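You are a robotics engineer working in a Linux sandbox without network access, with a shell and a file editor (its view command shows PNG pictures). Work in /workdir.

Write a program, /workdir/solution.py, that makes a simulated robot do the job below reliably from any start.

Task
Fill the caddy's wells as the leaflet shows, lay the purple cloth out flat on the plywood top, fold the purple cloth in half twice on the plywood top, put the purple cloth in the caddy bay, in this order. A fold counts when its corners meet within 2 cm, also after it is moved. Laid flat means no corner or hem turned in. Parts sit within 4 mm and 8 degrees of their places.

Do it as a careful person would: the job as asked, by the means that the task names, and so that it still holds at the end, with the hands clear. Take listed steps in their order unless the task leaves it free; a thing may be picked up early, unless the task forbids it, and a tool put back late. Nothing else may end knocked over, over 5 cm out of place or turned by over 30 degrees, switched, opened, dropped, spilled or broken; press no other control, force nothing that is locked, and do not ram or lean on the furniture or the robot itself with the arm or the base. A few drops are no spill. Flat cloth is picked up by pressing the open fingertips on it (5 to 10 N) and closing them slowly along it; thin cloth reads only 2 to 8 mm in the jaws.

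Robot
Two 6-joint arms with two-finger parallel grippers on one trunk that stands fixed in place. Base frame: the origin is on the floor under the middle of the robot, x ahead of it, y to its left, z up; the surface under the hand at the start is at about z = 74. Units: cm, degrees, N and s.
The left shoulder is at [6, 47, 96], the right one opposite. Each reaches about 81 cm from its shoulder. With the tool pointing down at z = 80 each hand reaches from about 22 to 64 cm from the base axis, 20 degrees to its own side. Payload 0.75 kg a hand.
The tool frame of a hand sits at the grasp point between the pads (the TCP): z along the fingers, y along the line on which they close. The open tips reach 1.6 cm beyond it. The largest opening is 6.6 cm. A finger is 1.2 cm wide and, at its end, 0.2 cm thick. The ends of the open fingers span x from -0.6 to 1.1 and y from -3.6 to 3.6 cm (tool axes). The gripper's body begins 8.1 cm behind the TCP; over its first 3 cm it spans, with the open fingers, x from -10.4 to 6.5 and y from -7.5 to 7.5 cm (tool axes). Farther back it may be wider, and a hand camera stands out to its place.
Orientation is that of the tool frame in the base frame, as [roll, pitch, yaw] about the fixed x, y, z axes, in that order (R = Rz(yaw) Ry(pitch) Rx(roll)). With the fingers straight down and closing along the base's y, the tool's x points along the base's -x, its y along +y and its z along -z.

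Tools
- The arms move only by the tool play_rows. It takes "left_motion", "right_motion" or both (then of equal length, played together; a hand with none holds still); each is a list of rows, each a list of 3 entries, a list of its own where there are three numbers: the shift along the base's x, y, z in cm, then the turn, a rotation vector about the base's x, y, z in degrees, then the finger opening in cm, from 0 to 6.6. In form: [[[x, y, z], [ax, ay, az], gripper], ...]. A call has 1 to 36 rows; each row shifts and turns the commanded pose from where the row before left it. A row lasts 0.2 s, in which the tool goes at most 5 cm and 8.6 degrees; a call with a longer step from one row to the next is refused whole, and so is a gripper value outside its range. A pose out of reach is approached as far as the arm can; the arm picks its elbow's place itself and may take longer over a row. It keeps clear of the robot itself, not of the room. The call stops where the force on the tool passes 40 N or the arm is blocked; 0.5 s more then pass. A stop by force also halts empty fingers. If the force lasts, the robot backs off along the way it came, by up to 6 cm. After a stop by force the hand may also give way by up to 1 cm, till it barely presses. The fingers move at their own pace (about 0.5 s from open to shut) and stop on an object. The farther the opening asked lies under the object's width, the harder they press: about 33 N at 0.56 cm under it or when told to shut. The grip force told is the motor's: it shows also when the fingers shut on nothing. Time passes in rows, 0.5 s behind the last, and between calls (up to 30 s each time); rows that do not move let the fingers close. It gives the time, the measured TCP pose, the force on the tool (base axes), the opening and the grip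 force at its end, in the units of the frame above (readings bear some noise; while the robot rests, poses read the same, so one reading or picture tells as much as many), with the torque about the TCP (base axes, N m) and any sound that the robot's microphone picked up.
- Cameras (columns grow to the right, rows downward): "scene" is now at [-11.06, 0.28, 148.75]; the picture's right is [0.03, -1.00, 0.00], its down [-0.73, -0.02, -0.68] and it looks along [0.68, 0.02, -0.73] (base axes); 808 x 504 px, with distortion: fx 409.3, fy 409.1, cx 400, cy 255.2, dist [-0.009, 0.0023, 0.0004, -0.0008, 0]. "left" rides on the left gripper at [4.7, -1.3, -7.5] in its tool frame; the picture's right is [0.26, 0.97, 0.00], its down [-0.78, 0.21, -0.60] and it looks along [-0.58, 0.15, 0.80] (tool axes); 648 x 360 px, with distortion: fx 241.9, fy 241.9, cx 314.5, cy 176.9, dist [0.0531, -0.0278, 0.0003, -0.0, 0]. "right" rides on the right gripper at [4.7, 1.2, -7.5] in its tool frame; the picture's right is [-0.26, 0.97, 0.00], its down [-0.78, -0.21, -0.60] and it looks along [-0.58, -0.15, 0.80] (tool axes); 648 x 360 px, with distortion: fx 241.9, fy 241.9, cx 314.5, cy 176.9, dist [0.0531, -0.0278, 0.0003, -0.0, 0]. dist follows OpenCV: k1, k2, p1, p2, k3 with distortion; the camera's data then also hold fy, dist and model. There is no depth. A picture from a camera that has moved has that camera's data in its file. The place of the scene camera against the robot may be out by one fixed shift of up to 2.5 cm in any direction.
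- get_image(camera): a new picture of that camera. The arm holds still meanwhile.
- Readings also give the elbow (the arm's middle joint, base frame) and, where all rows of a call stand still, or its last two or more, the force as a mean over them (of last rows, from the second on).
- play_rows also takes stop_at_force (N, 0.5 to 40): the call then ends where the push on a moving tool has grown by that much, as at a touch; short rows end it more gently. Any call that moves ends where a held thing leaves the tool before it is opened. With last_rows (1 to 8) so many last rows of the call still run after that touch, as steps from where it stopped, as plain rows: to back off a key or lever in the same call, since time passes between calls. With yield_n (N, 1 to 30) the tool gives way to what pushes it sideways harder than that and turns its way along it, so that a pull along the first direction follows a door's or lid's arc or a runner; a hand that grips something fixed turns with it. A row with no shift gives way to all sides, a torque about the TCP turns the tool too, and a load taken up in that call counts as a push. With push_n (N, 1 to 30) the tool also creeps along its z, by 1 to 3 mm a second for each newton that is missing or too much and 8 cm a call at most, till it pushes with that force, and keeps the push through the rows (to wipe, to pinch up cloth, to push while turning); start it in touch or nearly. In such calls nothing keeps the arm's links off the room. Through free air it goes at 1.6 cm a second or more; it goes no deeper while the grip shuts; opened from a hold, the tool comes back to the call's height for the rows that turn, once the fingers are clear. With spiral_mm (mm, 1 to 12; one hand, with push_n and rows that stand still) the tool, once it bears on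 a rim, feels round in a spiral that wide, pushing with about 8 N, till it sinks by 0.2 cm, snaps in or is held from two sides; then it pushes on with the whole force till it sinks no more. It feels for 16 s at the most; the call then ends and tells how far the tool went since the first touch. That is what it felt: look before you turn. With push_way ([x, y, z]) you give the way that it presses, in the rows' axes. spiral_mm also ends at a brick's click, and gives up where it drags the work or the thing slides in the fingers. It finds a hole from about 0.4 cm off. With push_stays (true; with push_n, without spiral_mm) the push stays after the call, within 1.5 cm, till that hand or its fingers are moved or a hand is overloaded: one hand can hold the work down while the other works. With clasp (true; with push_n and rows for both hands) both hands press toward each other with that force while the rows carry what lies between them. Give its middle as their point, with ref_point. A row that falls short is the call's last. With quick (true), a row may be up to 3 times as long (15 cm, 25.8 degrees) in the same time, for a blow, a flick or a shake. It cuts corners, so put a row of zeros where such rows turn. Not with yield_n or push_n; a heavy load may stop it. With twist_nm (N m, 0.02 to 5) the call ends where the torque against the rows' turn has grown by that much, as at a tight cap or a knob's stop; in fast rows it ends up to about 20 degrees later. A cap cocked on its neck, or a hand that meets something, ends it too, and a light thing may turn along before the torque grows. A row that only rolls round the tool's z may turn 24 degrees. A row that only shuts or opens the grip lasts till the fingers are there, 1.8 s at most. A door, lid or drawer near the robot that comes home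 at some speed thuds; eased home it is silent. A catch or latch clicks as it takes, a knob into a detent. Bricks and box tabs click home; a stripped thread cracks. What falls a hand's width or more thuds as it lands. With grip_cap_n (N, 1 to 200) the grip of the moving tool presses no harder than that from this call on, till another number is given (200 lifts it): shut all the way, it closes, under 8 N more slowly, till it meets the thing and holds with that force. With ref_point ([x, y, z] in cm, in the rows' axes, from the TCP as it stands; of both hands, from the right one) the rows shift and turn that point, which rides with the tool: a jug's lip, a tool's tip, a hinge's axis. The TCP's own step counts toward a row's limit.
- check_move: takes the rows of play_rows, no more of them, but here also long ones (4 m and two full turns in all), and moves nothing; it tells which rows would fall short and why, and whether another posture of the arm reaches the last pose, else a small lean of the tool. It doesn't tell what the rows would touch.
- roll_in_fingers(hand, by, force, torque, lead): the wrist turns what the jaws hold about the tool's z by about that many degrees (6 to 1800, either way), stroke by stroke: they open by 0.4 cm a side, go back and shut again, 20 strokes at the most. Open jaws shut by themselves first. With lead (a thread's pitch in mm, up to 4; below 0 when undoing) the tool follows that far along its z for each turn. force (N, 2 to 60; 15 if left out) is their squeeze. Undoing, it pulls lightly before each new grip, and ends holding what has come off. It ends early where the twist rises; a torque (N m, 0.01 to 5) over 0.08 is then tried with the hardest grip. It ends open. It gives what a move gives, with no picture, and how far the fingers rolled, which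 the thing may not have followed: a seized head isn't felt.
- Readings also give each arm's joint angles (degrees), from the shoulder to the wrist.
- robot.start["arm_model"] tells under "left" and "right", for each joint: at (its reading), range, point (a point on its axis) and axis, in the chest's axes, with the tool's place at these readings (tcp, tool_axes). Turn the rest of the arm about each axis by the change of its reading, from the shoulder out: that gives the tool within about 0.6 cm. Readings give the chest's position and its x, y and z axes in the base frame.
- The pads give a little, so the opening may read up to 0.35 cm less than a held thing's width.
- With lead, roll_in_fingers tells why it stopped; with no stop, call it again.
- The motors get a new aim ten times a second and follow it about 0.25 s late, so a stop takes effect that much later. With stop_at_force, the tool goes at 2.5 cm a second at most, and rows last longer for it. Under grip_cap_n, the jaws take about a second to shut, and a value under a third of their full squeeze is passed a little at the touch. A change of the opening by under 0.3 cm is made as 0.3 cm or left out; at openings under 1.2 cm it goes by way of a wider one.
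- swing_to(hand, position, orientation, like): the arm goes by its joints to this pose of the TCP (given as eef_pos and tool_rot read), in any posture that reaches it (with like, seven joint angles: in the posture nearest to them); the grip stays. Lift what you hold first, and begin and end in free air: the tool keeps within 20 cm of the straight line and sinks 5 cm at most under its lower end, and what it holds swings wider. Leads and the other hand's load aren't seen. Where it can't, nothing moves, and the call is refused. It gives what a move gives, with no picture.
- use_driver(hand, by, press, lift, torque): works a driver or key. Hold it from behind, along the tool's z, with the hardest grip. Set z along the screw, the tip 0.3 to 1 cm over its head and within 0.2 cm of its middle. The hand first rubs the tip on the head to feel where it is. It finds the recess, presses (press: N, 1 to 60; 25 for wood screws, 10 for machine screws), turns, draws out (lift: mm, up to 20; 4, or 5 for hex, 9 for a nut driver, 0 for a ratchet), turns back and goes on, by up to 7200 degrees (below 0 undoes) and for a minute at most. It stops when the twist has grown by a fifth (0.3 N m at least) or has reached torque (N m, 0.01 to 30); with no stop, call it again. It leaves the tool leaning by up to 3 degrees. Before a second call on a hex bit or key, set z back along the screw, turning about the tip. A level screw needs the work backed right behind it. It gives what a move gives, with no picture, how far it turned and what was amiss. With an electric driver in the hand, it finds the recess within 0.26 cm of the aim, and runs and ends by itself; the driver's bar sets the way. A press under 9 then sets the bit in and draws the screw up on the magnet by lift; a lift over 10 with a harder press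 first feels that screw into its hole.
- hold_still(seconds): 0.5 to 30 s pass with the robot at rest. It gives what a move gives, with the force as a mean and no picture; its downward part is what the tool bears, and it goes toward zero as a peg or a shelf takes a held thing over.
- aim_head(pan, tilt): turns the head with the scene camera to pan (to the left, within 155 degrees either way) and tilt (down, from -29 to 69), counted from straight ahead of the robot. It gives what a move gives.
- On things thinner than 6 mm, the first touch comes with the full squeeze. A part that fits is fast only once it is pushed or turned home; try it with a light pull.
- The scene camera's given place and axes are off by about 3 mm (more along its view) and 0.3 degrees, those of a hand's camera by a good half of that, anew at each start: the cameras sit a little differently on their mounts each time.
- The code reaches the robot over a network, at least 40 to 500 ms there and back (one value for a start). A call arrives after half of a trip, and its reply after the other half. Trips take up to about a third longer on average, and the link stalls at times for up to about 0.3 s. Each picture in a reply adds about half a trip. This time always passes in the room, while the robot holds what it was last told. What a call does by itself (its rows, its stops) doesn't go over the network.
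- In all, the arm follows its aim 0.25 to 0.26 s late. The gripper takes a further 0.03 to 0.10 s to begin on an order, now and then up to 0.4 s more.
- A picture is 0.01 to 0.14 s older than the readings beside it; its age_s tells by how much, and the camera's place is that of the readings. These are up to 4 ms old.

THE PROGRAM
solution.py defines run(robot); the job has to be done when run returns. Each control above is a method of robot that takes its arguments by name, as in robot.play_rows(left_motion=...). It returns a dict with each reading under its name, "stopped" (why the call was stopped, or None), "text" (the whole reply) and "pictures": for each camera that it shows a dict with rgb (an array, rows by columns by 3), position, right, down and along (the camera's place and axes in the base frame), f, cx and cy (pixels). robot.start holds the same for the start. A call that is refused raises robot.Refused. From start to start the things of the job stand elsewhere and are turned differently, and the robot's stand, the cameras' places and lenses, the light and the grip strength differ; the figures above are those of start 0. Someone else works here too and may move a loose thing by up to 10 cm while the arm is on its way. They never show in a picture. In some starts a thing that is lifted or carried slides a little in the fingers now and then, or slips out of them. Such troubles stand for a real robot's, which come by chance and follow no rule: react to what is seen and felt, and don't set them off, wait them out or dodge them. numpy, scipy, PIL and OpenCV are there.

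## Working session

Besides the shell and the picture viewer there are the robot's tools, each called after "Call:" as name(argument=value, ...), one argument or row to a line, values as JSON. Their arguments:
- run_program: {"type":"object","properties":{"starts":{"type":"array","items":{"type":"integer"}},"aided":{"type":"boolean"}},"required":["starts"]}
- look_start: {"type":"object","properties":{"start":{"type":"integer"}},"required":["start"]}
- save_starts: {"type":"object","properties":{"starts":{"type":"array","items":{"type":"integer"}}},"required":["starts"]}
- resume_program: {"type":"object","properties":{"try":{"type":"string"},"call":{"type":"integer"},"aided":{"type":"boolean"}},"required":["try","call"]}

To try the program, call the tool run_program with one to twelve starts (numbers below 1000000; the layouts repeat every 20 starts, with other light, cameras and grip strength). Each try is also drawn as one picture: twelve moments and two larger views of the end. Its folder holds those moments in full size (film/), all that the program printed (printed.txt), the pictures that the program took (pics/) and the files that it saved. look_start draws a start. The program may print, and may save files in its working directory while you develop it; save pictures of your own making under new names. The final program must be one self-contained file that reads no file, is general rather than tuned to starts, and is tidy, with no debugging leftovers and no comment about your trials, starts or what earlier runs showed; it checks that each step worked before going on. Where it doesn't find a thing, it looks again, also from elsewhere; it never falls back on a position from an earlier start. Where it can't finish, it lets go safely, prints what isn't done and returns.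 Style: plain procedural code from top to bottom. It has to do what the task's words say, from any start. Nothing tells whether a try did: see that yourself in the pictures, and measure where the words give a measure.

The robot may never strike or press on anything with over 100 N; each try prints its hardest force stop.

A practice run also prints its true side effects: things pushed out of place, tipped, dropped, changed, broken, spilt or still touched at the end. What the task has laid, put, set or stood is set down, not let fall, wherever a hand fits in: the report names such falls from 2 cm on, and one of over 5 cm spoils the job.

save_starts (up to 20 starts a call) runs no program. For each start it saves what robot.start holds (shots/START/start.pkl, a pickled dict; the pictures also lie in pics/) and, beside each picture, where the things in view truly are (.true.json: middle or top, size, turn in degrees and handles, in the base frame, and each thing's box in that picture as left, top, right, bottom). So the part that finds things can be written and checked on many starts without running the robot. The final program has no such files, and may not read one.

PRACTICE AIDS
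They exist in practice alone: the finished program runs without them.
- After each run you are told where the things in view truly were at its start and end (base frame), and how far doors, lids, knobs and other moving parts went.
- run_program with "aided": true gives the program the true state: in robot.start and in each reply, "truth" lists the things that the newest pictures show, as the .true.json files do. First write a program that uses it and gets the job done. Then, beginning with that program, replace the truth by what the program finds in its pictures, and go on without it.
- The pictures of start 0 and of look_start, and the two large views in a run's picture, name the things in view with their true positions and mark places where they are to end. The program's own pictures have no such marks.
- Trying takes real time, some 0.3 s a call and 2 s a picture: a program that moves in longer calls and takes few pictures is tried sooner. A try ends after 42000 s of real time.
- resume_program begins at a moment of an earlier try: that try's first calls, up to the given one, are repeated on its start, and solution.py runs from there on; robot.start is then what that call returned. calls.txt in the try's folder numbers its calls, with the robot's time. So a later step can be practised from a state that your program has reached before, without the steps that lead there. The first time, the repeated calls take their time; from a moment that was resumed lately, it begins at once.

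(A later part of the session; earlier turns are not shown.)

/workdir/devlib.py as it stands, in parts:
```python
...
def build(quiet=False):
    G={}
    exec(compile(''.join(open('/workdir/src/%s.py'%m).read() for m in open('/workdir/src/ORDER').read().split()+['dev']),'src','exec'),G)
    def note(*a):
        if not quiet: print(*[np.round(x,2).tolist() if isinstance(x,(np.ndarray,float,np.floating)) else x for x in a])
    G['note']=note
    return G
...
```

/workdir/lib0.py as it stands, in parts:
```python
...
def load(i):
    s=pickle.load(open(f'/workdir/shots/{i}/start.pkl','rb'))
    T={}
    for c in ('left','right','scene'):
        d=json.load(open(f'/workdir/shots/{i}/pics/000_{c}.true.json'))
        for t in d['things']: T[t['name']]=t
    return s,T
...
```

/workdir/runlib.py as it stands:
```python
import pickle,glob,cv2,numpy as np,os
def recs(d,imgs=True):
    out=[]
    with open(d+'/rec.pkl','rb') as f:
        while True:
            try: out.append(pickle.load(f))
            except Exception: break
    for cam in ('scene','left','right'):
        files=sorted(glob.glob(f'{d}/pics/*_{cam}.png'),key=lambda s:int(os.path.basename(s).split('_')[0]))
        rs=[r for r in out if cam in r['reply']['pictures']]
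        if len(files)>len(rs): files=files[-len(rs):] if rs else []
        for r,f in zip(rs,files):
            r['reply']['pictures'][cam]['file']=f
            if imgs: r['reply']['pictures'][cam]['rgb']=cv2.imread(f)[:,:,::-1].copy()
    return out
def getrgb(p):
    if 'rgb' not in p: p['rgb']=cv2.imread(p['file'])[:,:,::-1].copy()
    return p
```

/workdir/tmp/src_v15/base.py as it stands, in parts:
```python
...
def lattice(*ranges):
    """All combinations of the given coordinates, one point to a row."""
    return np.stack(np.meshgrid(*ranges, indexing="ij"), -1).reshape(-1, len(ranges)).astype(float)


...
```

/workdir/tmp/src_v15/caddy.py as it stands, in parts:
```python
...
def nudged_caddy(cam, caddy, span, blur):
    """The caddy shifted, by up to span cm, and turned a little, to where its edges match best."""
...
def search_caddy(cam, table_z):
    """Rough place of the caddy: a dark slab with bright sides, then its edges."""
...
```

```bash
cd /workdir && grep -E "GAPS|measures|STOPPED|in bay|grip|overhang|END|FLAT|easiest" runs/044_start141/log.txt | cut -c1-230 | tail -60; cat runs/044_start141/printed.txt | tail
```

```text
[188 331 323] measures None
[322 652 795] FLAT (array([45.38019951, 17.24407247]), np.float64(-7.0))
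[322 652 795] GAPS flat [29.3, 28.5, 28.3, 29.5, 41.8, 39.9] [[61.8, 30.1, 74.1], [58.4, 1.0, 74.1], [29.1, 4.1, 73.6], [33.6, 32.2, 75.1]] top 75.1
[340 704 903] GAPS fold1 [29.6, 29.6, 0.9, 0.3, 29.7, 29.5] [[44.0, 33.2, 74.1], [43.8, 3.6, 74.1], [43.5, 3.5, 74.1], [43.1, 33.1, 74.1]] top 75.5
[342 708 906] measures [15.83, 30.17]
[342 708 906] GAPS fold2 [29.6, 29.6, 0.9, 0.3, 29.7, 29.5] [[44.0, 33.2, 74.1], [43.8, 3.6, 74.1], [43.5, 3.5, 74.1], [43.1, 33.1, 74.1]] top 75.5
[342 708 906] measures None
[344 713 910] measures None
[486 1103 1596] FLAT (array([45.10086958, 18.19910561]), np.float64(-3.0))
[486 1103 1596] GAPS flat [29.6, 28.8, 29.1, 29.2, 41.8, 40.7] [[29.5, 4.1, 74.3], [31.7, 33.6, 74.1], [60.8, 31.8, 74.1], [58.6, 3.1, 75.2]] top 75.2
[506 1153 1682] GAPS fold1 [29.9, 29.0, 1.5, 0.5, 29.8, 29.1] [[43.4, 4.1, 74.3], [43.5, 34.0, 74.2], [44.0, 33.9, 74.4], [43.1, 4.9, 75.5]] top 75.5
[508 1157 1685] measures [15.74, 30.2]
[508 1157 1685] GAPS fold2 [29.9, 29.0, 1.5, 0.5, 29.8, 29.1] [[43.4, 4.1, 74.3], [43.5, 34.0, 74.2], [44.0, 33.9, 74.4], [43.1, 4.9, 75.5]] top 75.5
[508 1157 1685] measures None
[510 1161 1688] measures None
[601 1390 2034] FLAT (array([44.97660503, 17.62721832]), np.float64(-1.0))
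[601 1390 2034] GAPS flat [29.6, 29.2, 29.5, 28.9, 41.6, 41.3] [[59.5, 2.3, 74.1], [59.8, 31.9, 74.7], [30.9, 32.5, 74.4], [30.0, 3.3, 74.0]] top 74.9
[622 1442 2132] GAPS fold1 [29.7, 29.5, 0.6, 1.0, 29.9, 29.3] [[43.5, 3.5, 74.7], [43.7, 33.2, 75.1], [43.1, 33.4, 74.3], [43.1, 3.9, 74.4]] top 75.5
[624 1446 2135] measures [15.11, 30.08]
[631 1465 2172] overhang 1.81 -4.4 seen 1.8
[631 1465 2172] GAPS shoved [29.7, 29.4, 0.6, 1.5, 29.7, 29.4] [[44.9, 36.1, 74.7], [46.6, 65.8, 74.8], [45.9, 65.8, 73.5], [44.5, 36.5, 74.5]] top 75.4
[635 1475 2190] STOPPED ['left'] stopped in row 4 (left hand): the held thing left the tool; the commanded pose is now the  [(array([38.8, 60.5, 81.3]), array([2. , 0.8, 0.6]))]
[637 1478 2193] overhang 1.96 -4.1 seen 1.8
[637 1478 2193] GAPS shoved [29.7, 29.5, 0.5, 1.5, 29.7, 29.5] [[45.0, 36.3, 74.7], [46.7, 66.0, 74.6], [46.0, 66.0, 73.3], [44.6, 36.6, 74.5]] top 75.4
[637 1478 2193] easiest 3.5 (3.5, 70, 20)
[657 1508 2260] GAPS fold2 [0.8, 1.1, 0.5, 0.9, 0.9, 1.1] [[45.1, 36.4, 74.3], [44.9, 35.6, 74.1], [44.5, 35.9, 74.8], [44.7, 36.7, 74.1]] top 75.8
[657 1508 2260] measures [15.58, 15.69]
[657 1508 2261] easiest 5.7 (5.6993783788551085, 0, 0)
[664 1526 2311] GAPS turned [0.7, 1.0, 0.6, 0.7, 0.8, 1.0] [[44.9, 57.0, 74.3], [45.6, 57.0, 74.2], [45.4, 56.6, 74.8], [44.7, 56.5, 74.1]] top 75.8
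[671 1542 2351] GAPS turned [0.7, 1.0, 0.6, 0.7, 0.8, 1.0] [[30.6, 60.2, 74.3], [30.6, 60.9, 74.2], [31.0, 60.7, 74.8], [31.1, 60.0, 74.1]] top 75.7
[678 1558 2383] overhang 2.98 0.08 seen 2.88
[678 1558 2383] GAPS shoved [0.6, 1.1, 0.6, 0.9, 0.9, 1.0] [[31.8, 66.2, 73.9], [31.8, 66.8, 73.8], [32.2, 66.6, 74.6], [32.3, 65.9, 73.8]] top 75.7
[685 1574 2405] overhang 2.12 0.42 seen 2.1
[685 1574 2405] GAPS shoved [0.7, 0.9, 0.6, 0.8, 0.8, 1.0] [[31.8, 65.3, 74.3], [31.8, 66.0, 74.2], [32.2, 65.7, 74.8], [32.3, 65.1, 74.1]] top 75.7
[685 1574 2405] easiest 1.5 (1.5, 70, 0)
[694 1586 2419] grip [-1.8, 5.9] [-1.93, 5.85] 0 0
[709 1613 2497] in bay [-1.05, 0.35] (array([ 44.84971613, -11.44457105]), np.float64(-4.0827234341456125), array([15.51661223, 14.63625387]))
[709 1613 2497] GAPS bay [0.7, 1.3, 0.7, 0.6, 0.8, 1.4] [[38.4, -3.5, 77.4], [38.4, -3.2, 78.0], [38.9, -3.6, 78.0], [38.6, -3.8, 76.8]] top 78.0
[709 1613 2497] measures [15.58, 15.69]
[711 1620 2500] END None
[711 1620 2500] GAPS end [0.7, 1.3, 0.7, 0.6, 0.8, 1.4] [[38.4, -3.5, 77.4], [38.4, -3.2, 78.0], [38.9, -3.6, 78.0], [38.6, -3.8, 76.8]] top 78.0
Done.
```

```bash
cd /workdir && grep -vE "plan|touch|lifted" runs/044_start151/log.txt | cut -c1-260 | tail -22
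```

```text
[330 677 1009] slid [1.6, 0.32, 0.09]
[333 683 1016] SEE 0.89 0 -1 open 0.91 top 76.2 [[50.4, 16.3, 74.7], [66.1, 39.6, 76.2], [45.5, 57.7, 74.6], [38.9, 37.3, 74.1]] sides [24.0, 28.1, 27.5, 21.4]
[333 683 1016] tuck -162.78 [35.31, 33.3] 8.01 goal [49.5, 65.29]
[336 693 1033] slid [1.54, -0.67, 0.21]
[339 699 1040] SEE 0.8 0 -1 open 0.81 top 76.7 [[31.1, 11.7, 74.7], [57.2, 22.1, 76.2], [50.4, 48.7, 74.7], [36.1, 34.5, 74.1]] sides [23.3, 28.1, 27.5, 20.2]
[339 699 1040] tuck 167.15 [30.65, 32.19] 10.26 goal [49.5, 65.29]
[342 707 1055] slid [0.25, -0.39, -0.04]
[345 712 1061] SEE 0.87 0 -1 open 0.89 top 76.3 [[39.8, 32.5, 74.7], [67.6, 31.0, 76.3], [72.8, 58.0, 74.8], [51.6, 52.8, 74.1]] sides [23.5, 27.9, 27.5, 21.8]
[345 712 1061] tuck 138.88 [46.21, 54.19] 7.59 goal [49.5, 65.29]
[348 721 1076] slid [1.29, -0.32, 0.21]
[351 725 1082] SEE 0.76 0 -1 open 0.77 top 76.9 [[28.1, 46.2, 74.7], [51.6, 30.7, 76.2], [69.5, 51.2, 74.8], [49.6, 53.7, 74.1]] sides [22.8, 28.2, 27.3, 20.1]
[351 725 1082] tuck 114.18 [44.62, 57.07] 11.28 goal [49.5, 65.29]
[354 733 1095] slid [0.04, -0.24, 0.21]
[357 736 1100] SEE 0.75 0 -1 open 0.75 top 77.0 [[28.5, 57.9, 74.6], [45.0, 34.5, 76.3], [68.6, 48.3, 74.7], [49.8, 55.3, 74.1]] sides [21.5, 28.7, 27.4, 20.1]
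[357 736 1100] tuck 72.09 [50.73, 60.1] 12.58 goal [49.5, 65.29]
[361 748 1125] shoved [-0.89, 0.68, 0.0] [-0.43, -0.16] [1.17, -1.57, -0.39]
[363 748 1128] FLAPS over left tip [51.2, 68.3, 74.1] hold 4.02 A[-19.7, 3.5, -1.9] B[-0.7, -13.0, 2.2] C[20.9, 3.1, -1.7] D[0.3, 2.1, -22.2] top 76.7
[368 760 1146] STOPPED ['left'] stopped in row 14 (left hand): the arm was blocked; the commanded pose is now the measured [(array([52.1, 46.3, 75.5]), array([ 7.2, -9.7,  4.2]))]
[368 760 1146] slid [0.72, 7.31, -0.02]
[371 764 1150] FLAT None
[373 767 1151] END the cloth is not laid flat, folded and put in the bay
[373 767 1151] GAPS end [22.5, 19.3, 19.9, 17.9, 39.2, 5.7] [[30.7, 71.6, 0.1], [52.8, 68.1, 2.7], [69.9, 72.7, 0.1], [50.6, 72.9, 0.5]] top 4.6
```

```bash
cd /workdir && sed -n '/FLAT (array(\[44.9/,$p' runs/044_start141/log.txt | grep -E "FLAPS|carried|STOPPED|grip|in bay|box" | cut -c1-250 | tail -22; python3 - <<'E'
import pickle
f=open('/workdir/runs/044_start141/rec.pkl','rb');R=[]
while True:
    try:R.append(pickle.load(f))
    except EOFError:break
last=None
for i,r in enumerate(R):
    for t in r['reply'].get('truth') or []:
        if t['name']=='care kit caddy':
            v=(tuple(t['centre'][:2]),t['yaw'])
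            if last is None or abs(v[0][0]-last[0][0])+abs(v[0][1]-last[0][1])>0.25 or abs(v[1]-last[1])>1: print(i,r['t'],r['name'],v); last=v
E
```

```text
[643 1487 2201] FLAPS open left tip [42.2, 64.2, 75.1] hold 5.97 A[4.8, -27.6, 0.6] B[4.4, 2.2, 0.5] C[3.7, 2.1, -0.8] D[4.4, -27.3, 0.4] top 75.4
[646 1490 2211] FLAPS shut left tip [42.4, 64.9, 74.7] hold 0.24 A[4.8, -28.2, 0.6] B[4.3, 1.4, 1.0] C[3.5, 1.7, 0.3] D[4.2, -27.9, 0.4] top 75.4
[648 1495 2225] carried [([41.5, 51.7, 85.1], 0.24)]
[649 1495 2227] FLAPS arc 2 left tip [41.5, 51.7, 85.1] hold 0.24 A[4.6, -15.0, 0.6] B[4.0, -1.9, 12.0] C[3.5, 0.5, 12.8] D[4.1, -14.7, 0.4] top 86.9
[650 1498 2238] carried [([40.8, 39.7, 78.2], 0.22)]
[653 1500 2247] FLAPS laid 2 left tip [40.7, 37.9, 75.8] hold 0.22 A[4.4, -1.3, 0.5] B[4.0, -2.0, 1.2] C[3.5, -1.3, 3.0] D[4.0, -0.9, 0.3] top 77.4
[657 1508 2260] box (array([38.45058178, 43.79299264]), np.float64(-4.305223353675424), array([15.58425842, 15.69483718])) 0.94
[664 1526 2311] box (array([39.78638374, 49.05099269]), np.float64(8.329380778369703), array([15.56928879, 15.52582119])) 0.95
[671 1542 2351] box (array([38.97244025, 54.73934837]), np.float64(8.26192213322909), array([15.10416684, 15.6341248 ])) 1.0
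[678 1558 2383] box (array([39.21443735, 59.54482803]), np.float64(0.08056248154638063), array([15.14904601, 15.59431245])) 1.0
[685 1574 2405] box (array([39.2791043 , 58.72990658]), np.float64(0.42397215508846686), array([15.16715282, 15.67684951])) 1.0
[691 1582 2411] FLAPS open left tip [37.4, 63.6, 75.0] hold 5.95 A[-5.6, 1.7, 0.2] B[-5.6, 2.4, 0.1] C[-5.2, 2.1, 0.7] D[-5.1, 1.5, 0.0] top 75.7
[694 1586 2419] FLAPS shut left tip [37.3, 64.6, 74.7] hold 0.4 A[-5.4, 1.1, 0.1] B[-5.2, 1.8, 0.1] C[-4.9, 1.5, 1.0] D[-4.9, 0.9, 0.0] top 75.7
[694 1586 2419] grip [-1.8, 5.9] [-1.93, 5.85] 0 0
[697 1597 2453] carried [([43.2, -17.6, 92.1], 0.37)]
[699 1597 2456] FLAPS hung 3 left tip [43.1, -17.7, 92.1] hold 0.37 A[-4.0, 2.5, 15.9] B[-3.8, 2.9, 16.1] C[-4.7, 1.7, 18.4] D[-3.7, 2.3, 15.9] top 93.3
[700 1600 2465] carried [([43.7, -12.6, 85.4], 0.38)]
[702 1600 2468] FLAPS landed 3 left tip [43.6, -12.7, 85.5] hold 0.38 A[-3.2, 3.3, 9.9] B[-3.0, 3.6, 10.3] C[-4.7, 1.3, 12.3] D[-3.0, 3.1, 9.8] top 87.0
[703 1604 2479] carried [([43.6, -6.0, 76.8], 0.37)]
[705 1604 2482] FLAPS laid 3 left tip [43.6, -6.0, 76.8] hold 0.37 A[-5.1, 0.9, 3.3] B[-5.4, 1.2, 3.9] C[-4.7, 1.1, 3.9] D[-4.8, 0.8, 2.8] top 78.4
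[709 1613 2497] box (array([ 44.84971613, -11.44457105]), np.float64(-4.0827234341456125), array([15.51661223, 14.63625387])) 0.93
[709 1613 2497] in bay [-1.05, 0.35] (array([ 44.84971613, -11.44457105]), np.float64(-4.0827234341456125), array([15.51661223, 14.63625387]))
4 10.8 play_rows ((51.0, -10.0), -90.0)
129 229.9 play_rows ((51.1, -9.8), -90.0)
388 838.0 play_rows ((52.5, -12.4), -82.0)
707 1608.7 play_rows ((51.9, -11.7), -84.0)
```

View /workdir/runs/044_start141/film.png

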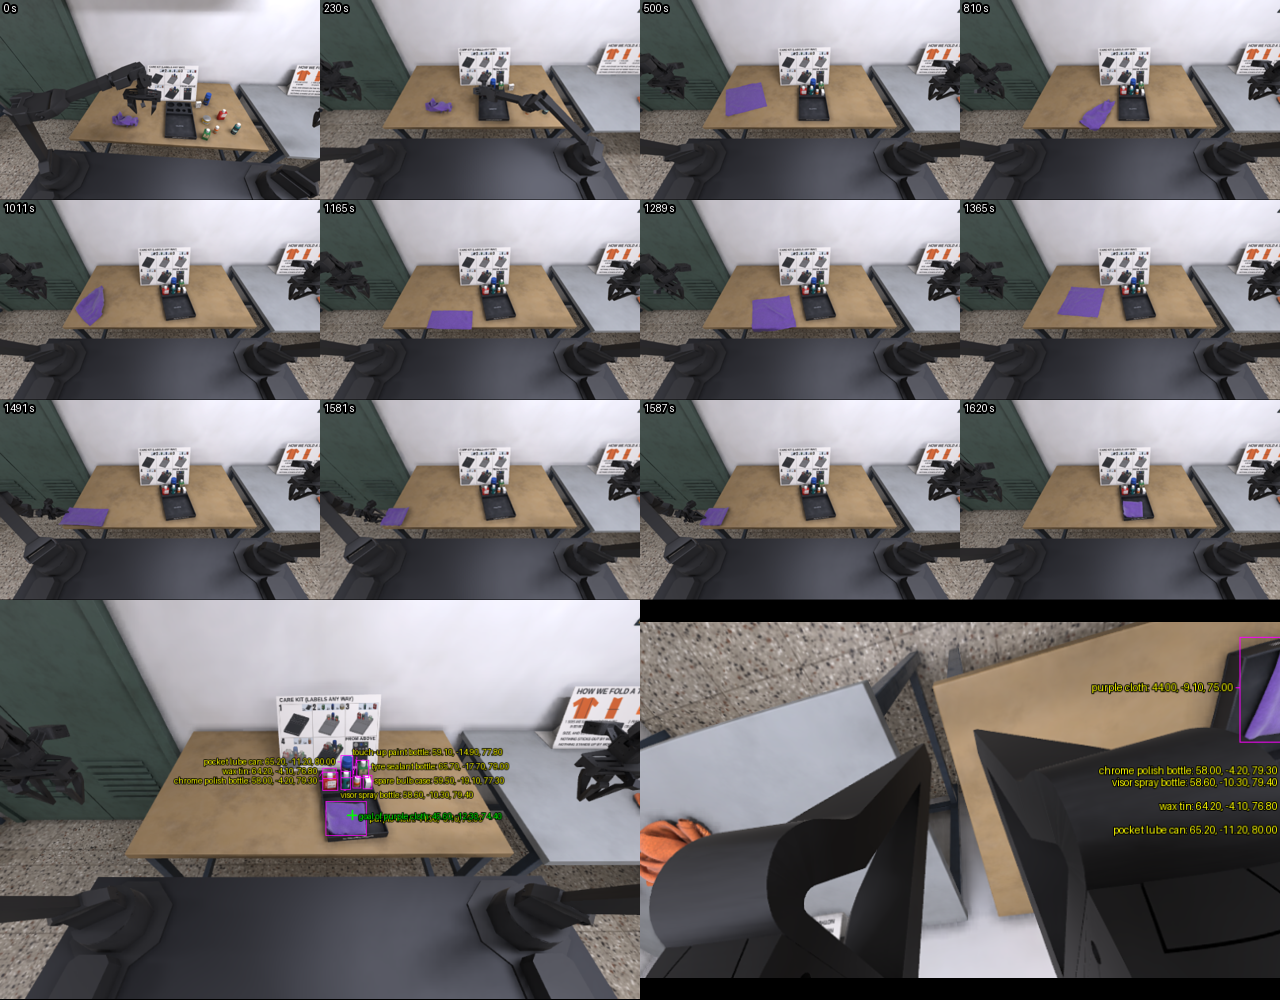

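```bash
cd /workdir && awk -F'[][ ]' '$2>=344 && $2<=392' runs/044_start141/log.txt | grep -vE "touch|lifted" | cut -c1-270; cat src/caddy.py | sed -n 1,159p | grep -n "def \|yaw" | head -50; grep -n "def track_caddy" -A28 src/fill.py
```

```text
[344 713 910] track caddy [0.03, -0.0, 0.0] -0.43 115 0.97
[344 713 910] measures None
[346 716 915] SEE 0.5 32.94 0 open 0.49 top 75.5 [[44.0, 33.2, 74.1], [43.8, 3.6, 74.1], [43.5, 3.5, 74.1], [43.1, 33.1, 74.1]] sides [0.9, 29.6, 0.3, 29.6]
[348 720 918] closer 2.34 [0.32, 0.08]
[350 726 934] gathered [([42.35, 31.16, 74.41], 0.3, [1.9, -0.8, 10.6])]
[350 726 934] lay [1.0, 0.0] [50.5, 49.5] [50, 14, 47, 5, 4]
[351 732 957] carried [([67.6, 49.7, 74.7], 0.27)]
[355 739 967] SEE 0.35 31.25 0 open 0.33 top 77.6 [[71.0, 49.2, 75.8], [48.4, 44.2, 74.8], [54.0, 47.4, 74.1], [69.3, 49.4, 75.0]] sides [1.9, 23.2, 6.5, 15.5]
[357 742 970] closer 3.0 [-0.14, -0.79]
[359 752 1002] gathered [([43.4, 50.45, 74.42], 0.75, [-4.7, -0.8, 9.7])]
[359 752 1002] lay [-1.0, 0.0] [50.5, 49.5] [48, 1, 38, 18, 11]
[360 759 1023] carried [([33.1, 49.6, 75.1], 0.24)]
[364 770 1046] SEE 0.36 29.98 0 open 0.36 top 77.4 [[60.8, 46.4, 74.6], [37.1, 47.0, 75.2], [39.4, 49.4, 74.1], [59.3, 43.7, 74.6]] sides [3.1, 23.7, 3.5, 20.7]
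[366 773 1049] closer 3.82 [-1.18, -0.39]
[368 779 1063] gathered [([56.32, 53.06, 74.32], 0.35, [-0.4, 0.6, 9.7])]
[368 779 1063] lay [1.0, 0.0] [50.5, 49.5] [35, 14, 47, 5, 4]
[369 785 1087] carried [([68.2, 49.7, 74.8], 0.34)]
[373 792 1097] SEE 0.39 30.81 0 open 0.38 top 77.0 [[70.8, 44.0, 75.2], [41.8, 44.8, 74.1], [41.7, 49.9, 74.1], [54.9, 51.2, 74.1]] sides [17.5, 29.0, 5.1, 13.3]
[373 792 1097] lack 102.09 21.4 (array([57.12219353, 59.03332624]), np.float64(-1.0))
[373 792 1098] plan 311.16 [[(61+46j), (44+8j), -1j], [(59+23j), (62+49j), (1-1j)], [(44+33j), (37+9j), (1+0j)]]
[376 803 1115] slid [0.71, 0.26, 0.47]
[379 809 1123] SEE 0.39 30.56 0 open 0.38 top 77.1 [[53.1, 2.6, 74.4], [29.5, 15.0, 71.1], [28.7, 18.8, 73.6], [41.4, 15.3, 74.2]] sides [17.3, 26.9, 4.6, 13.2]
[379 809 1123] lack 56.54 21.24 (array([46.59466233, 21.08296834]), np.float64(-24.0))
[379 809 1124] plan 192.19 [[(46+16j), (64+46j), (1+1j)], [(53+36j), (50+6j), 1j], [(63+27j), (67+47j), (-0+1j)]]
[382 821 1147] slid [0.18, -0.73, 0.25]
[385 826 1155] SEE 0.42 30.59 0 open 0.41 top 76.9 [[72.4, 31.6, 74.4], [45.1, 40.6, 74.1], [46.4, 45.2, 74.1], [59.5, 43.7, 74.1]] sides [17.7, 28.7, 4.8, 13.2]
[385 826 1155] lack 49.38 19.5 (array([64.29741182, 49.86408933]), np.float64(-19.0))
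[385 826 1156] plan 112.4 [[(48+42j), (31-9j), 1j], [(49+10j), (63+34j), 1j], [(32+23j), (32+23j), 1j]]
[388 838 1175] slid [0.68, 0.02, 0.44]
[391 846 1186] SEE 0.47 32.22 0 open 0.45 top 77.0 [[54.1, 3.1, 74.6], [28.0, -9.6, 74.3], [31.1, -2.6, 74.1], [36.1, 10.0, 74.2]] sides [19.3, 29.0, 7.7, 13.6]
[391 846 1186] lack 84.68 16.33 (array([40.36041865, -3.44026579]), np.float64(28.0))
[391 846 1186] plan 258.74 [[(46+14j), (68+44j), (1+0j)], [(57+39j), (38+58j), (1+0j)], [(58+44j), (63+24j), (1-0j)]]
11:def line_edges(a, b, normal, step):
18:def rim_edges(middle, size, z, step):
33:def caddy_edges(caddy, eye, spacing=1.0):
35:    turn = rot_z(caddy["yaw"])
54:def edge_field(cam, blur):
66:def coarse_turn(cam, caddy, span):
81:def shifted_caddy(caddy, change):
82:    return {"pos": caddy["pos"] + [change[0], change[1], 0], "yaw": caddy["yaw"] + change[2]}
85:def caddy_point(caddy, x, y, z=0.0):
86:    return caddy["pos"] + rot_z(caddy["yaw"]) @ np.array([x, y, z], float)
89:def fit_caddy(cam, caddy, spread, reaches=(7, 5, 3, 2, 2), start=None):
109:        local = (edges[use, :3] - placed["pos"]) @ rot_z(placed["yaw"])
111:        def pixels_of(c):
113:            return project(moved(cam, c[:6]), trial["pos"] + local @ rot_z(trial["yaw"]).T)
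122:def top_view(cam, image, x_range, y_range, z, cell):
130:def nudged_caddy(cam, caddy, span, blur):
145:def search_caddy(cam, table_z):
152:    for yaw in range(-40, 41, 5):
153:        x, y = np.tensordot(rot_z(-yaw)[:2, :2], np.stack([u, v]), 1)
158:        best = max(best, (score[i, j], yaw, i + len(u) // 2, j + len(u) // 2))
159:    return nudged_caddy(cam, {"pos": at_height(grid[best[2], best[3]], table_z), "yaw": float(best[1])}, 2.4, 1.3)
43:def track_caddy(job, cam):
44-    """Follow the caddy in a scene picture, wherever it has been pushed to. Gives whether it was seen."""
45-    def fit_from(caddy):
46-        return fit_caddy(with_parts_hidden(job, cam, caddy), caddy, [1e-3] * 6 + [1, 1, 3], (3, 2, 2))
47-
48-    _, caddy, _, count, share = fit_from(job["caddy"])
49-    if share < 0.7 or count < 80:
50-        starts = (job["caddy"], nudged_caddy(cam, job["caddy"], 2.4, 1.3), search_caddy(cam, job["table"]))
51-        _, caddy, _, count, share = max(map(fit_from, starts), key=lambda fit: fit[3] * fit[4])
52-    note("track caddy", caddy["pos"] - job["caddy"]["pos"], caddy["yaw"], count, share)
53-    seen = count >= 80 and share > 0.55
54-    if seen and (np.linalg.norm(caddy["pos"] - job["caddy"]["pos"]) > 0.5 or abs(caddy["yaw"] - job["caddy"]["yaw"]) > 1.5):
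55-        job["caddy"] = caddy
56-    return seen
57-
58-
59-def sight_caddy(job, cam, load=None):
60-    """Follow the caddy in a hand's picture. Gives the camera as it stands against the caddy, or None if that isn't seen."""
61-    def fit_from(caddy):
62-        return fit_caddy(with_parts_hidden(job, cam, caddy, load), caddy, [0.15] * 2 + [0.25] + [0.35] * 3 + [0.4, 0.4, 1.0])
63-
64-    starts = (job["caddy"], nudged_caddy(with_parts_hidden(job, cam, job["caddy"], load), job["caddy"], 1.4, 2.2))
65-    fits = [fit_from(start) for start in starts]
66-    fitted, caddy, _, count, share = fits[int(fits[1][3] * fits[1][4] > 1.15 * fits[0][3] * fits[0][4])]
67-    note("sight", [(f[3], round(f[4], 2)) for f in fits], "caddy moved", caddy["pos"] - job["caddy"]["pos"], caddy["yaw"], "cam", fitted["pos"] - cam["pos"])
68-    if count < 35 or share < 0.55:
69-        return None
70-    job["caddy"] = caddy
71-    return fitted
```

```bash
cd /workdir && grep -E "track caddy" runs/044_start141/log.txt | tail -4; grep -h "in bay" runs/044_start1*/log.txt | cut -c1-60; grep -h "GAPS end" runs/044_start1*/log.txt | cut -c1-200; python3 t86.py 1.0 2 left 044_start141:705,709 2>&1 | tail -2; cat t86.py
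```

```text
[188 331 323] track caddy [0.02, -0.01, 0.0] -0.43 115 0.97
[344 713 910] track caddy [0.03, -0.0, 0.0] -0.43 115 0.97
[510 1161 1688] track caddy [-10.74, -4.27, 0.0] 7.98 53 0.38
[695 1586 2422] track caddy [-10.72, -4.27, 0.0] 8.04 51 0.37
[385 716 1056] in bay [-0.19, -0.09] (array([ 35.50423552, -
[709 1613 2497] in bay [-1.05, 0.35] (array([ 44.84971613, -
[547 1266 1743] in bay [-0.34, 0.86] (array([35.19944802, -1
[442 796 1147] in bay [-0.03, 1.06] (array([29.02211154, -4.
[336 692 926] in bay [0.35, -0.38] (array([40.53729626, -6.8
[480 955 1394] in bay [-0.23, 1.34] (array([29.2883056 , -5.
[489 982 1424] in bay [-0.27, 0.6] (array([29.30645627, -5.7
[364 790 1159] in bay [-0.62, 3.01] (array([ 39.22122949, -1
[373 817 1187] in bay [-0.56, 0.15] (array([ 39.47134589, -2
[461 922 1228] in bay [-0.87, 0.73] (array([29.46080196, -3.
[468 874 1313] in bay [-0.07, -0.29] (array([41.12696999, -5
[358 696 978] in bay [-0.69, 0.28] (array([40.70508175, -4.8
[345 793 1132] in bay [-0.14, 0.32] (array([39.26476331, -9.
[387 723 1060] GAPS end [2.3, 0.3, 0.6, 2.3, 0.6, 2.5] [[29.0, -3.5, 75.0], [29.7, -5.7, 75.0], [28.7, -3.7, 74.5], [28.5, -3.5, 74.7]] top 77.5
[711 1620 2500] GAPS end [0.7, 1.3, 0.7, 0.6, 0.8, 1.4] [[38.4, -3.5, 77.4], [38.4, -3.2, 78.0], [38.9, -3.6, 78.0], [38.6, -3.8, 76.8]] top 78.0
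[549 1273 1746] GAPS end [0.8, 1.2, 0.4, 1.5, 1.3, 0.5] [[28.0, 6.1, 75.3], [28.3, 5.4, 75.4], [29.0, 6.4, 74.6], [28.1, 5.8, 75.1]] top 76.9
[444 802 1150] GAPS end [0.4, 1.1, 0.9, 0.8, 0.7, 0.9] [[22.0, 2.7, 75.1], [22.0, 3.1, 75.1], [21.6, 2.8, 74.5], [22.7, 2.9, 74.5]] top 77.5
[338 699 930] GAPS end [1.0, 0.5, 0.5, 0.8, 0.3, 1.3] [[33.1, 0.9, 75.2], [33.5, 0.3, 74.5], [33.1, 0.9, 74.9], [33.1, 1.4, 75.1]] top 76.1
[491 988 1428] GAPS end [1.8, 0.9, 1.1, 2.1, 1.3, 1.3] [[22.5, 1.3, 75.3], [23.6, 2.5, 74.5], [21.6, 1.9, 74.5], [22.4, 2.3, 74.8]] top 77.5
[375 824 1191] GAPS end [0.6, 1.4, 1.0, 0.4, 0.8, 1.3] [[32.8, -12.0, 75.3], [32.7, -11.9, 74.7], [33.0, -11.9, 74.5], [32.9, -13.0, 75.4]] top 76.0
[463 929 1232] GAPS end [0.7, 0.3, 0.7, 0.8, 0.9, 0.5] [[22.7, 5.5, 74.8], [22.9, 4.9, 75.0], [23.5, 5.1, 74.5], [23.2, 5.1, 74.6]] top 76.9
[470 880 1316] GAPS end [0.8, 0.9, 0.2, 0.5, 0.9, 1.0] [[34.4, 2.6, 74.6], [33.6, 2.5, 74.8], [33.8, 2.1, 75.0], [34.5, 2.4, 74.5]] top 76.2
[360 702 982] GAPS end [1.5, 0.4, 0.6, 2.2, 1.0, 2.0] [[33.8, 3.3, 74.7], [33.6, 1.9, 75.1], [34.6, 3.8, 74.5], [34.2, 3.7, 74.6]] top 77.1
[347 800 1136] GAPS end [0.9, 0.2, 0.3, 1.2, 0.3, 1.2] [[32.5, -1.2, 74.8], [32.7, -1.9, 75.4], [32.5, -1.2, 74.5], [32.3, -1.1, 74.6]] top 77.7
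[373 767 1151] GAPS end [22.5, 19.3, 19.9, 17.9, 39.2, 5.7] [[30.7, 71.6, 0.1], [52.8, 68.1, 2.7], [69.9, 72.7, 0.1], [50.6, 72.9, 0.5]] top 4.6
# t86.py scale cols cam run:rec,... : whole pictures (last picture of that camera at or before the record)
import sys,cv2,numpy as np
from runlib import *
ims=[];sc=float(sys.argv[1]);cols=int(sys.argv[2]);cam=sys.argv[3]
for a in sys.argv[4:]:
    d,ks=a.split(':'); R=recs('runs/'+d,False)
    for k in map(int,ks.split(',')):
        while cam not in R[k]['reply']['pictures']: k-=1
        im=cv2.imread(R[k]['reply']['pictures'][cam]['file'])
        im=cv2.resize(im,None,fx=sc,fy=sc,interpolation=cv2.INTER_CUBIC); im=np.clip(im*(190/np.percentile(im.mean(2),90)),0,255).astype(np.uint8)
        cv2.putText(im,'%s %d'%(d[-3:],k),(3,14),0,.5,(0,255,255),1); ims.append(im)
ims+=[np.zeros_like(ims[0])]*(-len(ims)%cols)
cv2.imwrite('tmp/a.png',np.vstack([np.hstack(ims[i:i+cols]) for i in range(0,len(ims),cols)]))
```

```bash
cd /workdir && sed -n 50,159p src/caddy.py; sed -n 1,42p src/fill.py
```

```text
    firmness[start:start + len(foot)] = 0.15
    return edges.reshape(-1, 9), firmness


def edge_field(cam, blur):
    """Brightness gradients, flattened so that weak and strong edges count alike."""
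    level = cv2.GaussianBlur(np.log(grey_of(cam) + 8), (0, 0), blur)
    field = np.dstack([cv2.Sobel(level, cv2.CV_32F, 1, 0), cv2.Sobel(level, cv2.CV_32F, 0, 1)]) * (blur / 8)
    field /= np.linalg.norm(field, axis=2, keepdims=True) + 0.05
    if "hidden" in cam:
        field[cam["hidden"] > 0] = 0
    field[[0, -1]] = 0
    field[:, [0, -1]] = 0
    return field


def coarse_turn(cam, caddy, span):
    """The camera turned, by up to span degrees, to where the caddy's edges match best."""
    edges, _ = caddy_edges(caddy, cam["pos"], 2)
    _, normals = edge_pixels(cam, edges)
    field = edge_field(cam, 2.2)
    local = (edges[:, :3] - cam["pos"]) @ cam["axes"].T
    near = local[:, 2] > 0.45 * np.linalg.norm(local, axis=1)
    grid = np.arange(-span, span + 0.01, 0.75)
    turns = np.array([(a, b, c) for a in grid for b in grid for c in (-2.5, 0, 2.5)])
    swung = np.einsum("kij,nj->kni", Rotation.from_rotvec(turns, degrees=True).as_matrix(), local[near])
    pixels = project(dict(cam, pos=np.zeros(3), axes=np.eye(3)), swung)
    score = np.sum(sample(field, pixels) * normals[near], (1, 2)) * (1 - 0.1 * np.sum(turns ** 2, 1) / span ** 2)
    return dict(cam, axes=rot_vec(turns[np.argmax(score)]) @ cam["axes"])


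def shifted_caddy(caddy, change):
    return {"pos": caddy["pos"] + [change[0], change[1], 0], "yaw": caddy["yaw"] + change[2]}


def caddy_point(caddy, x, y, z=0.0):
    return caddy["pos"] + rot_z(caddy["yaw"]) @ np.array([x, y, z], float)


def fit_caddy(cam, caddy, spread, reaches=(7, 5, 3, 2, 2), start=None):
    """Lay the caddy's model on the picture by moving the camera (6 values) and the caddy (3), within spread.

    Gives the camera, the caddy, the camera's information matrix, how many edge points agree, and their share."""
    grey = grey_of(cam)
    prior = np.diag(1 / np.asarray(spread, float) ** 2)
    change = np.zeros(9)
    if start is not None:
        change[:6] = np.r_[start["pos"] - cam["pos"], vec_rot(start["axes"].T @ cam["axes"])]
    for reach in reaches:
        now, placed = moved(cam, change[:6]), shifted_caddy(caddy, change[6:])
        edges, firmness = caddy_edges(placed, now["pos"])
        pixels, normals = edge_pixels(now, edges)
        use = visible(cam, pixels) & ((edges[:, :3] - now["pos"]) @ now["axes"][2] > 3)
        if use.sum() < 20:
            return cam, caddy, np.zeros((6, 6)), 0, 0.0
        steps, values = profiles(grey, pixels[use], normals[use], reach)
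        offset, height = best_peak(steps, values[:, 4:] - values[:, :-4])
        contrast = height / (values.min(1) + 10)
        weights = firmness[use] * np.clip((contrast - 0.04) / 0.15, 0, 1)
        local = (edges[use, :3] - placed["pos"]) @ rot_z(placed["yaw"])

        def pixels_of(c):
            trial = shifted_caddy(caddy, c[6:])
            return project(moved(cam, c[:6]), trial["pos"] + local @ rot_z(trial["yaw"]).T)

        change, gained, miss = solve_edges(pixels_of, change, pixels[use] + normals[use] * offset[:, None],
                                           normals[use], weights, prior, np.zeros(9), 0.45 * reach)
    agree = (np.abs(miss) < 0.8) & (contrast > 0.06)
    return (moved(cam, change[:6]), shifted_caddy(caddy, change[6:]), gained[:6, :6],
            int(agree.sum()), float(agree.mean()))


def top_view(cam, image, x_range, y_range, z, cell):
    """The image resampled on a level plane: rows run along x, columns along y."""
    xs, ys = np.arange(*x_range, cell), np.arange(*y_range, cell)
    grid = np.stack(np.meshgrid(xs, ys, [z], indexing="ij"), -1)[:, :, 0]
    pixels = project(cam, grid).astype(np.float32)
    return cv2.remap(image, pixels, None, cv2.INTER_LINEAR, borderMode=cv2.BORDER_REPLICATE), grid, pixels


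def nudged_caddy(cam, caddy, span, blur):
    """The caddy shifted, by up to span cm, and turned a little, to where its edges match best."""
    field = edge_field(cam, blur)
    steps = np.linspace(-span, span, 17)
    shifts = lattice(steps, steps, [0])
    best = (-np.inf,)
    for turn in np.linspace(-2.5, 2.5, 7) * span:
        edges, _ = caddy_edges(shifted_caddy(caddy, (0, 0, turn)), cam["pos"], 2)
        edges = edges[(edges[:, :3] - cam["pos"]) @ cam["axes"][2] > 3]
        _, normals = edge_pixels(cam, edges)
        score = np.sum(sample(field, project(cam, edges[:, :3] + shifts[:, None])) * normals, (1, 2))
        best = max(best, (score.max(), *shifts[np.argmax(score), :2], turn))
    return shifted_caddy(caddy, best[1:])


def search_caddy(cam, table_z):
    """Rough place of the caddy: a dark slab with bright sides, then its edges."""
    cell = 0.5
    grey, grid, _ = top_view(cam, grey_of(cam), (5, 100), (-70, 60), table_z + CADDY_HEIGHT, cell)
    dark = np.clip(2.4 - 3 * grey / np.median(grey[grid[..., 0] > 25]), -1, 1).astype(np.float32)
    u, v = np.meshgrid(np.arange(-20, 20.1, cell), np.arange(-20, 20.1, cell), indexing="ij")
    best = (-np.inf,)
    for yaw in range(-40, 41, 5):
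        x, y = np.tensordot(rot_z(-yaw)[:2, :2], np.stack([u, v]), 1)
        beyond = np.maximum(np.abs(x) - CADDY_HALF[0], np.abs(y) - CADDY_HALF[1])
        slab = (x > -6) * ((beyond < 0) * 0.5 - ((beyond > 0.5) & (beyond < 3)))
        score = cv2.matchTemplate(dark, slab.astype(np.float32), cv2.TM_CCORR)
        i, j = np.unravel_index(np.argmax(score), score.shape)
        best = max(best, (score[i, j], yaw, i + len(u) // 2, j + len(u) // 2))
    return nudged_caddy(cam, {"pos": at_height(grid[best[2], best[3]], table_z), "yaw": float(best[1])}, 2.4, 1.3)


# -------------------------------------------------------- filling the wells

LEAFLET_STEPS = (("tin", "blue", "green"), ("red", "teal"), ("white", "orange"))
SURVEY_VIEWS = (((30.0, -22.0, 106.0), -20), ((30.0, -55.0, 106.0), 25))
PART_GRIP, WELL_DEPTH = 32, CADDY_HEIGHT - BAY_FLOOR
NUDGES = np.array([(0, 0), (0, 0), (0.22, 0), (-0.22, 0), (0, 0.2), (0, -0.2)])


def survey(job, known=None):
    """Look over the top with the right hand and the head, and find the caddy and all parts that are not seated.

    A part that isn't where it was known to be gets a closer look."""
    cams = []
    for pos, azimuth in SURVEY_VIEWS:
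        cross_to(job, "right", (np.array(pos), tool_rot(azimuth, 4)), FULL_OPEN, rest=1)
        cams.append(hand_look(job, "right"))
    cams.append(scene_look(job))
    track_caddy(job, cams[-1])
    search_parts(job, cams, [name for name in PARTS if name not in job["seated"]])
    for name, pose in list(job["loose"].items()):
        if np.linalg.norm((pose[0] - well_pose(job, name)[0])[:2]) < 2.5 and check_well(job, name):
            continue
        job["loose"][name] = pose
        as_known = known is None or (name in known and is_upright(known[name]) and np.linalg.norm(known[name][0] - pose[0]) < 1.5)
        if not (as_known and is_upright(pose)):
            spot = at_height(middle_of_part(name, pose), job["table"] - 2)
            close = [look_down_at(job, spot, (0, 10, 20, 30, 40), swings) for swings in ((-60, -40, -20, 0), (60, 40, 20, 0))]
            job["loose"][name] = recognise_part(job, name, cams, close)
    note("survey", {name: part_error(job, name, *pose) for name, pose in job["loose"].items()})  # DEV


def with_parts_hidden(job, cam, caddy, load=None):
    """The camera with what the parts cover marked as hidden, if the caddy stands there."""
    hidden = cam["hidden"].copy() if "hidden" in cam else np.zeros(cam["rgb"].shape[:2], np.uint8)
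    held = {load[0]: load_pose(job, load)} if load else {}
    for name, pose in (part_poses(dict(job, caddy=caddy)) | held).items():
        blot_part(hidden, cam, name, *pose, 4 if "hand" in cam else 1)
    return dict(cam, hidden=hidden)
```

```bash
cd /workdir && cat devlib.py runlib.py; sed -n 1,80p replay.py
```

```text
import numpy as np
def build(quiet=False):
    G={}
    exec(compile(''.join(open('/workdir/src/%s.py'%m).read() for m in open('/workdir/src/ORDER').read().split()+['dev']),'src','exec'),G)
    def note(*a):
        if not quiet: print(*[np.round(x,2).tolist() if isinstance(x,(np.ndarray,float,np.floating)) else x for x in a])
    G['note']=note
    return G
def cam_at(G,job,R,k,hand):
    from runlib import getrgb
    class Rb:
        truth={}
        def get_image(s,camera): getrgb(R[k]['reply']['pictures'][camera]); return R[k]['reply']
    job['robot']=Rb()
    if hand=='scene': return G['scene_look'](job)
    job[hand]['opening']=6.6
    return G['hand_look'](job,hand)
import pickle,glob,cv2,numpy as np,os
def recs(d,imgs=True):
    out=[]
    with open(d+'/rec.pkl','rb') as f:
        while True:
            try: out.append(pickle.load(f))
            except Exception: break
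    for cam in ('scene','left','right'):
        files=sorted(glob.glob(f'{d}/pics/*_{cam}.png'),key=lambda s:int(os.path.basename(s).split('_')[0]))
        rs=[r for r in out if cam in r['reply']['pictures']]
        if len(files)>len(rs): files=files[-len(rs):] if rs else []
        for r,f in zip(rs,files):
            r['reply']['pictures'][cam]['file']=f
            if imgs: r['reply']['pictures'][cam]['rgb']=cv2.imread(f)[:,:,::-1].copy()
    return out
def getrgb(p):
    if 'rgb' not in p: p['rgb']=cv2.imread(p['file'])[:,:,::-1].copy()
    return p
# replay(run, patch): runs that try's own solution.py on its recorded replies; patch(G) may wrap functions
import os,numpy as np
from runlib import *
class Stop(BaseException): pass
def replay(d,patch,upto=10**9):
    R=recs('/workdir/runs/'+d,False);G={}
    exec(compile(open('/workdir/runs/%s/solution.py'%d).read(),'s.py','exec'),G)
    def give(r):
        for p in r['reply']['pictures'].values():
            if 'file' in p: getrgb(p)
        return r['reply']
    class Rb:
        class Refused(Exception): pass
        k=0
        def __getattr__(s,name):
            def call(**a):
                s.k+=1
                if s.k>min(upto,len(R)-1): raise Stop()
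                assert R[s.k]['name']==name,(s.k,name,R[s.k]['name'])
                return give(R[s.k])
            return call
    rb=Rb();rb.start=give(R[0]);here=os.getcwd();os.makedirs('/tmp/rp%d'%os.getpid(),exist_ok=True);os.chdir('/tmp/rp%d'%os.getpid())
    G['note']=lambda *a:None
    G['_rb']=rb
    patch(G)
    try: G['run'](rb)
    except Stop: pass
    finally: os.chdir(here)
    return G
```

```bash
cd /workdir && cp -r src tmp/src_v16 && python3 - <<'E'
import re
p='/workdir/src/caddy.py'; s=open(p).read()
s=s.replace('''    steps = np.linspace(-span, span, 17)
    shifts = lattice(steps, steps, [0])
    best = (-np.inf,)
    for turn in np.linspace(-2.5, 2.5, 7) * span:''','''    steps = np.linspace(-span, span, max(17, int(4 * span)))
    shifts = lattice(steps, steps, [0])
    best = (-np.inf,)
    for turn in np.linspace(-2.5, 2.5, max(7, int(2 * span))) * span:''')
open(p,'w').write(s)
p='/workdir/src/fill.py'; s=open(p).read()
s=s.replace('''        starts = (job["caddy"], nudged_caddy(cam, job["caddy"], 2.4, 1.3), search_caddy(cam, job["table"]))
''','''        starts = (job["caddy"], *(nudged_caddy(cam, job["caddy"], span, 1.3) for span in (2.4, 5, 11)), search_caddy(cam, job["table"]))
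''')
open(p,'w').write(s)
E
cat > t92.py <<'E'
import sys,time,pickle,numpy as np
from runlib import *
import devlib
from replay import replay,Stop
G=devlib.build()
print(open('jobat.py').read())
E
python3 t92.py; sed -n 1,60p src/base.py | grep -n "def \|=" | head -40; grep -n "def new_job" -A16 src/*.py
```

```text
# jobat.py run:recindex ... -> tmp/res.py with the job as it was after that record; prints the call number to resume from
import sys,os,pickle,base64,numpy as np,traceback
from runlib import *
class Stop(BaseException): pass
def job_at(d,n):
    R=recs('/workdir/runs/'+d,False);G={}
    exec(compile(open('/workdir/runs/%s/solution.py'%d).read(),'s.py','exec'),G)
    def give(r):
        for p in r['reply']['pictures'].values():
            if 'file' in p: getrgb(p)
        return r['reply']
    class Rb:
        class Refused(Exception): pass
        k=0
        def __getattr__(s,name):
            def call(**a):
                s.k+=1
                if s.k>n: raise Stop()
                assert R[s.k]['name']==name,(s.k,name,R[s.k]['name'])
                return give(R[s.k])
            return call
    rb=Rb();rb.start=give(R[0]);here=os.getcwd();os.chdir('/tmp')
    if os.path.exists('log.txt'): os.remove('log.txt')
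    found={}
    def tracer(frame,event,arg):
        if event=='return' and frame.f_code.co_name in('new_job','resumed'): found['job']=arg
    sys.setprofile(tracer)
    try: G['run'](rb)
    except Stop: pass
    finally: sys.setprofile(None);os.chdir(here)
    job=found['job'];truth=job.pop('robot').truth
    calls=len(open('/workdir/runs/%s/calls.txt'%d).read().strip().split('\n'))
    return job,truth,calls-(len(R)-1)+n
if __name__=='__main__':
    out={}
    for a in sys.argv[1:]:
        d,n=a.split(':');job,truth,call=job_at(d,int(n))
        out[tuple(truth['caddy bay']['top'][:2])]=job;print(d,'resume at call',call,truth['purple cloth'])
    open('tmp/res.py','w').write('''
import base64 as _b64
_JOBS = %r


def resumed(robot):
    jobs = _pickle.loads(_b64.b64decode(_JOBS))
    bay = np.array(robot.truth['caddy bay']['top'][:2])
    job = jobs[min(jobs, key=lambda k: np.linalg.norm(bay - k))]
    job['robot'] = robot
    return job
'''%base64.b64encode(pickle.dumps(out)).decode())

13:TOOL_DOWN = np.diag([-1.0, 1.0, -1.0])
14:MIRROR = np.diag([1.0, -1.0, 1.0])
15:UP = np.array([0.0, 0.0, 1.0])
18:def rot_x(deg):
19:    c, s = math.cos(math.radians(deg)), math.sin(math.radians(deg))
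23:def rot_y(deg):
24:    c, s = math.cos(math.radians(deg)), math.sin(math.radians(deg))
28:def rot_z(deg):
29:    c, s = math.cos(math.radians(deg)), math.sin(math.radians(deg))
33:def rot_vec(deg):
38:def vec_rot(matrix):
40:    return Rotation.from_matrix(matrix).as_rotvec(degrees=True)
43:def tool_rot(azimuth, tilt=0.0):
48:def wrap(deg, period=360.0):
52:def heading(vector):
56:def direction(deg):
60:def unit(vector):
src/motion.py:19:def new_job(robot):
src/motion.py-20-    job = {"robot": robot, "table": 74.0, "light": {}, "loose": {}, "seated": set(), "leaflet": None}
src/motion.py-21-    for hand in HANDS:
src/motion.py-22-        pos, rot = reading(robot.start, hand)
src/motion.py-23-        cam = camera_of(robot.start["pictures"][hand])
src/motion.py-24-        job[hand] = {"grip": FULL_OPEN, "errors": np.zeros(len(ERROR_SPREAD)), "sightings": [],
src/motion.py-25-                     "mount": (rot.T @ (cam["pos"] - pos), cam["axes"] @ rot)}
src/motion.py-26-    take_readings(job, robot.start)
src/motion.py-27-    for hand in HANDS:
src/motion.py-28-        forget_command(job, hand)
src/motion.py-29-    return job
src/motion.py-30-
src/motion.py-31-
src/motion.py-32-def tool_pose(job, hand):
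src/motion.py-33-    return true_pose(hand, job[hand]["errors"], job[hand]["q"])
src/motion.py-34-
src/motion.py-35-
```

```bash
cd /workdir && grep -n "def scene_look" -A14 src/*.py; grep -n "def part_poses" -A6 src/*.py; cat jobs.py | head -40; ls tmp/*.pkl | head
```

```text
src/motion.py:275:def scene_look(job):
src/motion.py-276-    cam = camera_of(job["robot"].get_image(camera="scene")["pictures"]["scene"])
src/motion.py-277-    return dict(moved(cam, job["scene_error"]), light=job["light"].get("scene"))
src/motion.py-278-
src/motion.py-279-
src/motion.py-280-def viewing_pose(job, hand, target, distance, rot):
src/motion.py-281-    """The tool pose at which the hand's camera sees target clear of the fingers."""
src/motion.py-282-    eye = job[hand]["mount"][0]
src/motion.py-283-    return np.asarray(target, float) - rot @ (unit([-0.3, -0.08 * eye[1], 0.95]) * distance + eye), rot
src/room.py:111:def part_poses(job, without=None):
src/room.py-112-    """Where each part that is known stands or lies."""
src/room.py-113-    poses = job["loose"] | {name: well_pose(job, name) for name in job["seated"]}
src/room.py-114-    return {name: pose for name, pose in poses.items() if name != without}
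src/room.py-115-
src/room.py-116-
src/room.py-117-def part_distance(name, pos, rot, points):
# cached calibrated jobs of runs; look(d, rec) -> job with a fake robot that returns that record
from dev0 import *
import os,re,ast,jobat
def job_of(d):
    f='/workdir/tmp/job_%s.pkl'%d
    if not os.path.exists(f):
        L=open('/workdir/runs/%s/log.txt'%d).read().split('\n')
        n=[int(l[1:].split()[0]) for l in L if '] SEE' in l][0]
        job,truth,call=jobat.job_at(d,n-1);pickle.dump(job,open(f,'wb'))
    return pickle.load(open(f,'rb'))
class Fake:
    def __init__(s,r): s.r=r
    def get_image(s,camera):
        getrgb(s.r['reply']['pictures'][camera]);return s.r['reply']
def at(job,R,i):
    for k in range(i,0,-1):
        if 'left_eef_pos' in R[k]['reply']: take_readings(job,R[k]['reply']);break
    job['robot']=Fake(R[i]);return job
def arr(l): return np.array(ast.literal_eval(re.search(r'\[\[.*\]\]',l).group(0)))
def logof(d): return open('/workdir/runs/%s/log.txt'%d).read().split('\n')
def recno(l): return int(l[1:].split()[0])
tmp/arm.pkl
tmp/cal_008_start0_left.pkl
tmp/cal_008_start10_left.pkl
tmp/cal_008_start11_left.pkl
tmp/cal_008_start1_left.pkl
tmp/cal_008_start2_left.pkl
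tmp/cal_008_start3_left.pkl
tmp/cal_008_start4_left.pkl
tmp/cal_008_start5_left.pkl
tmp/cal_008_start6_left.pkl
```

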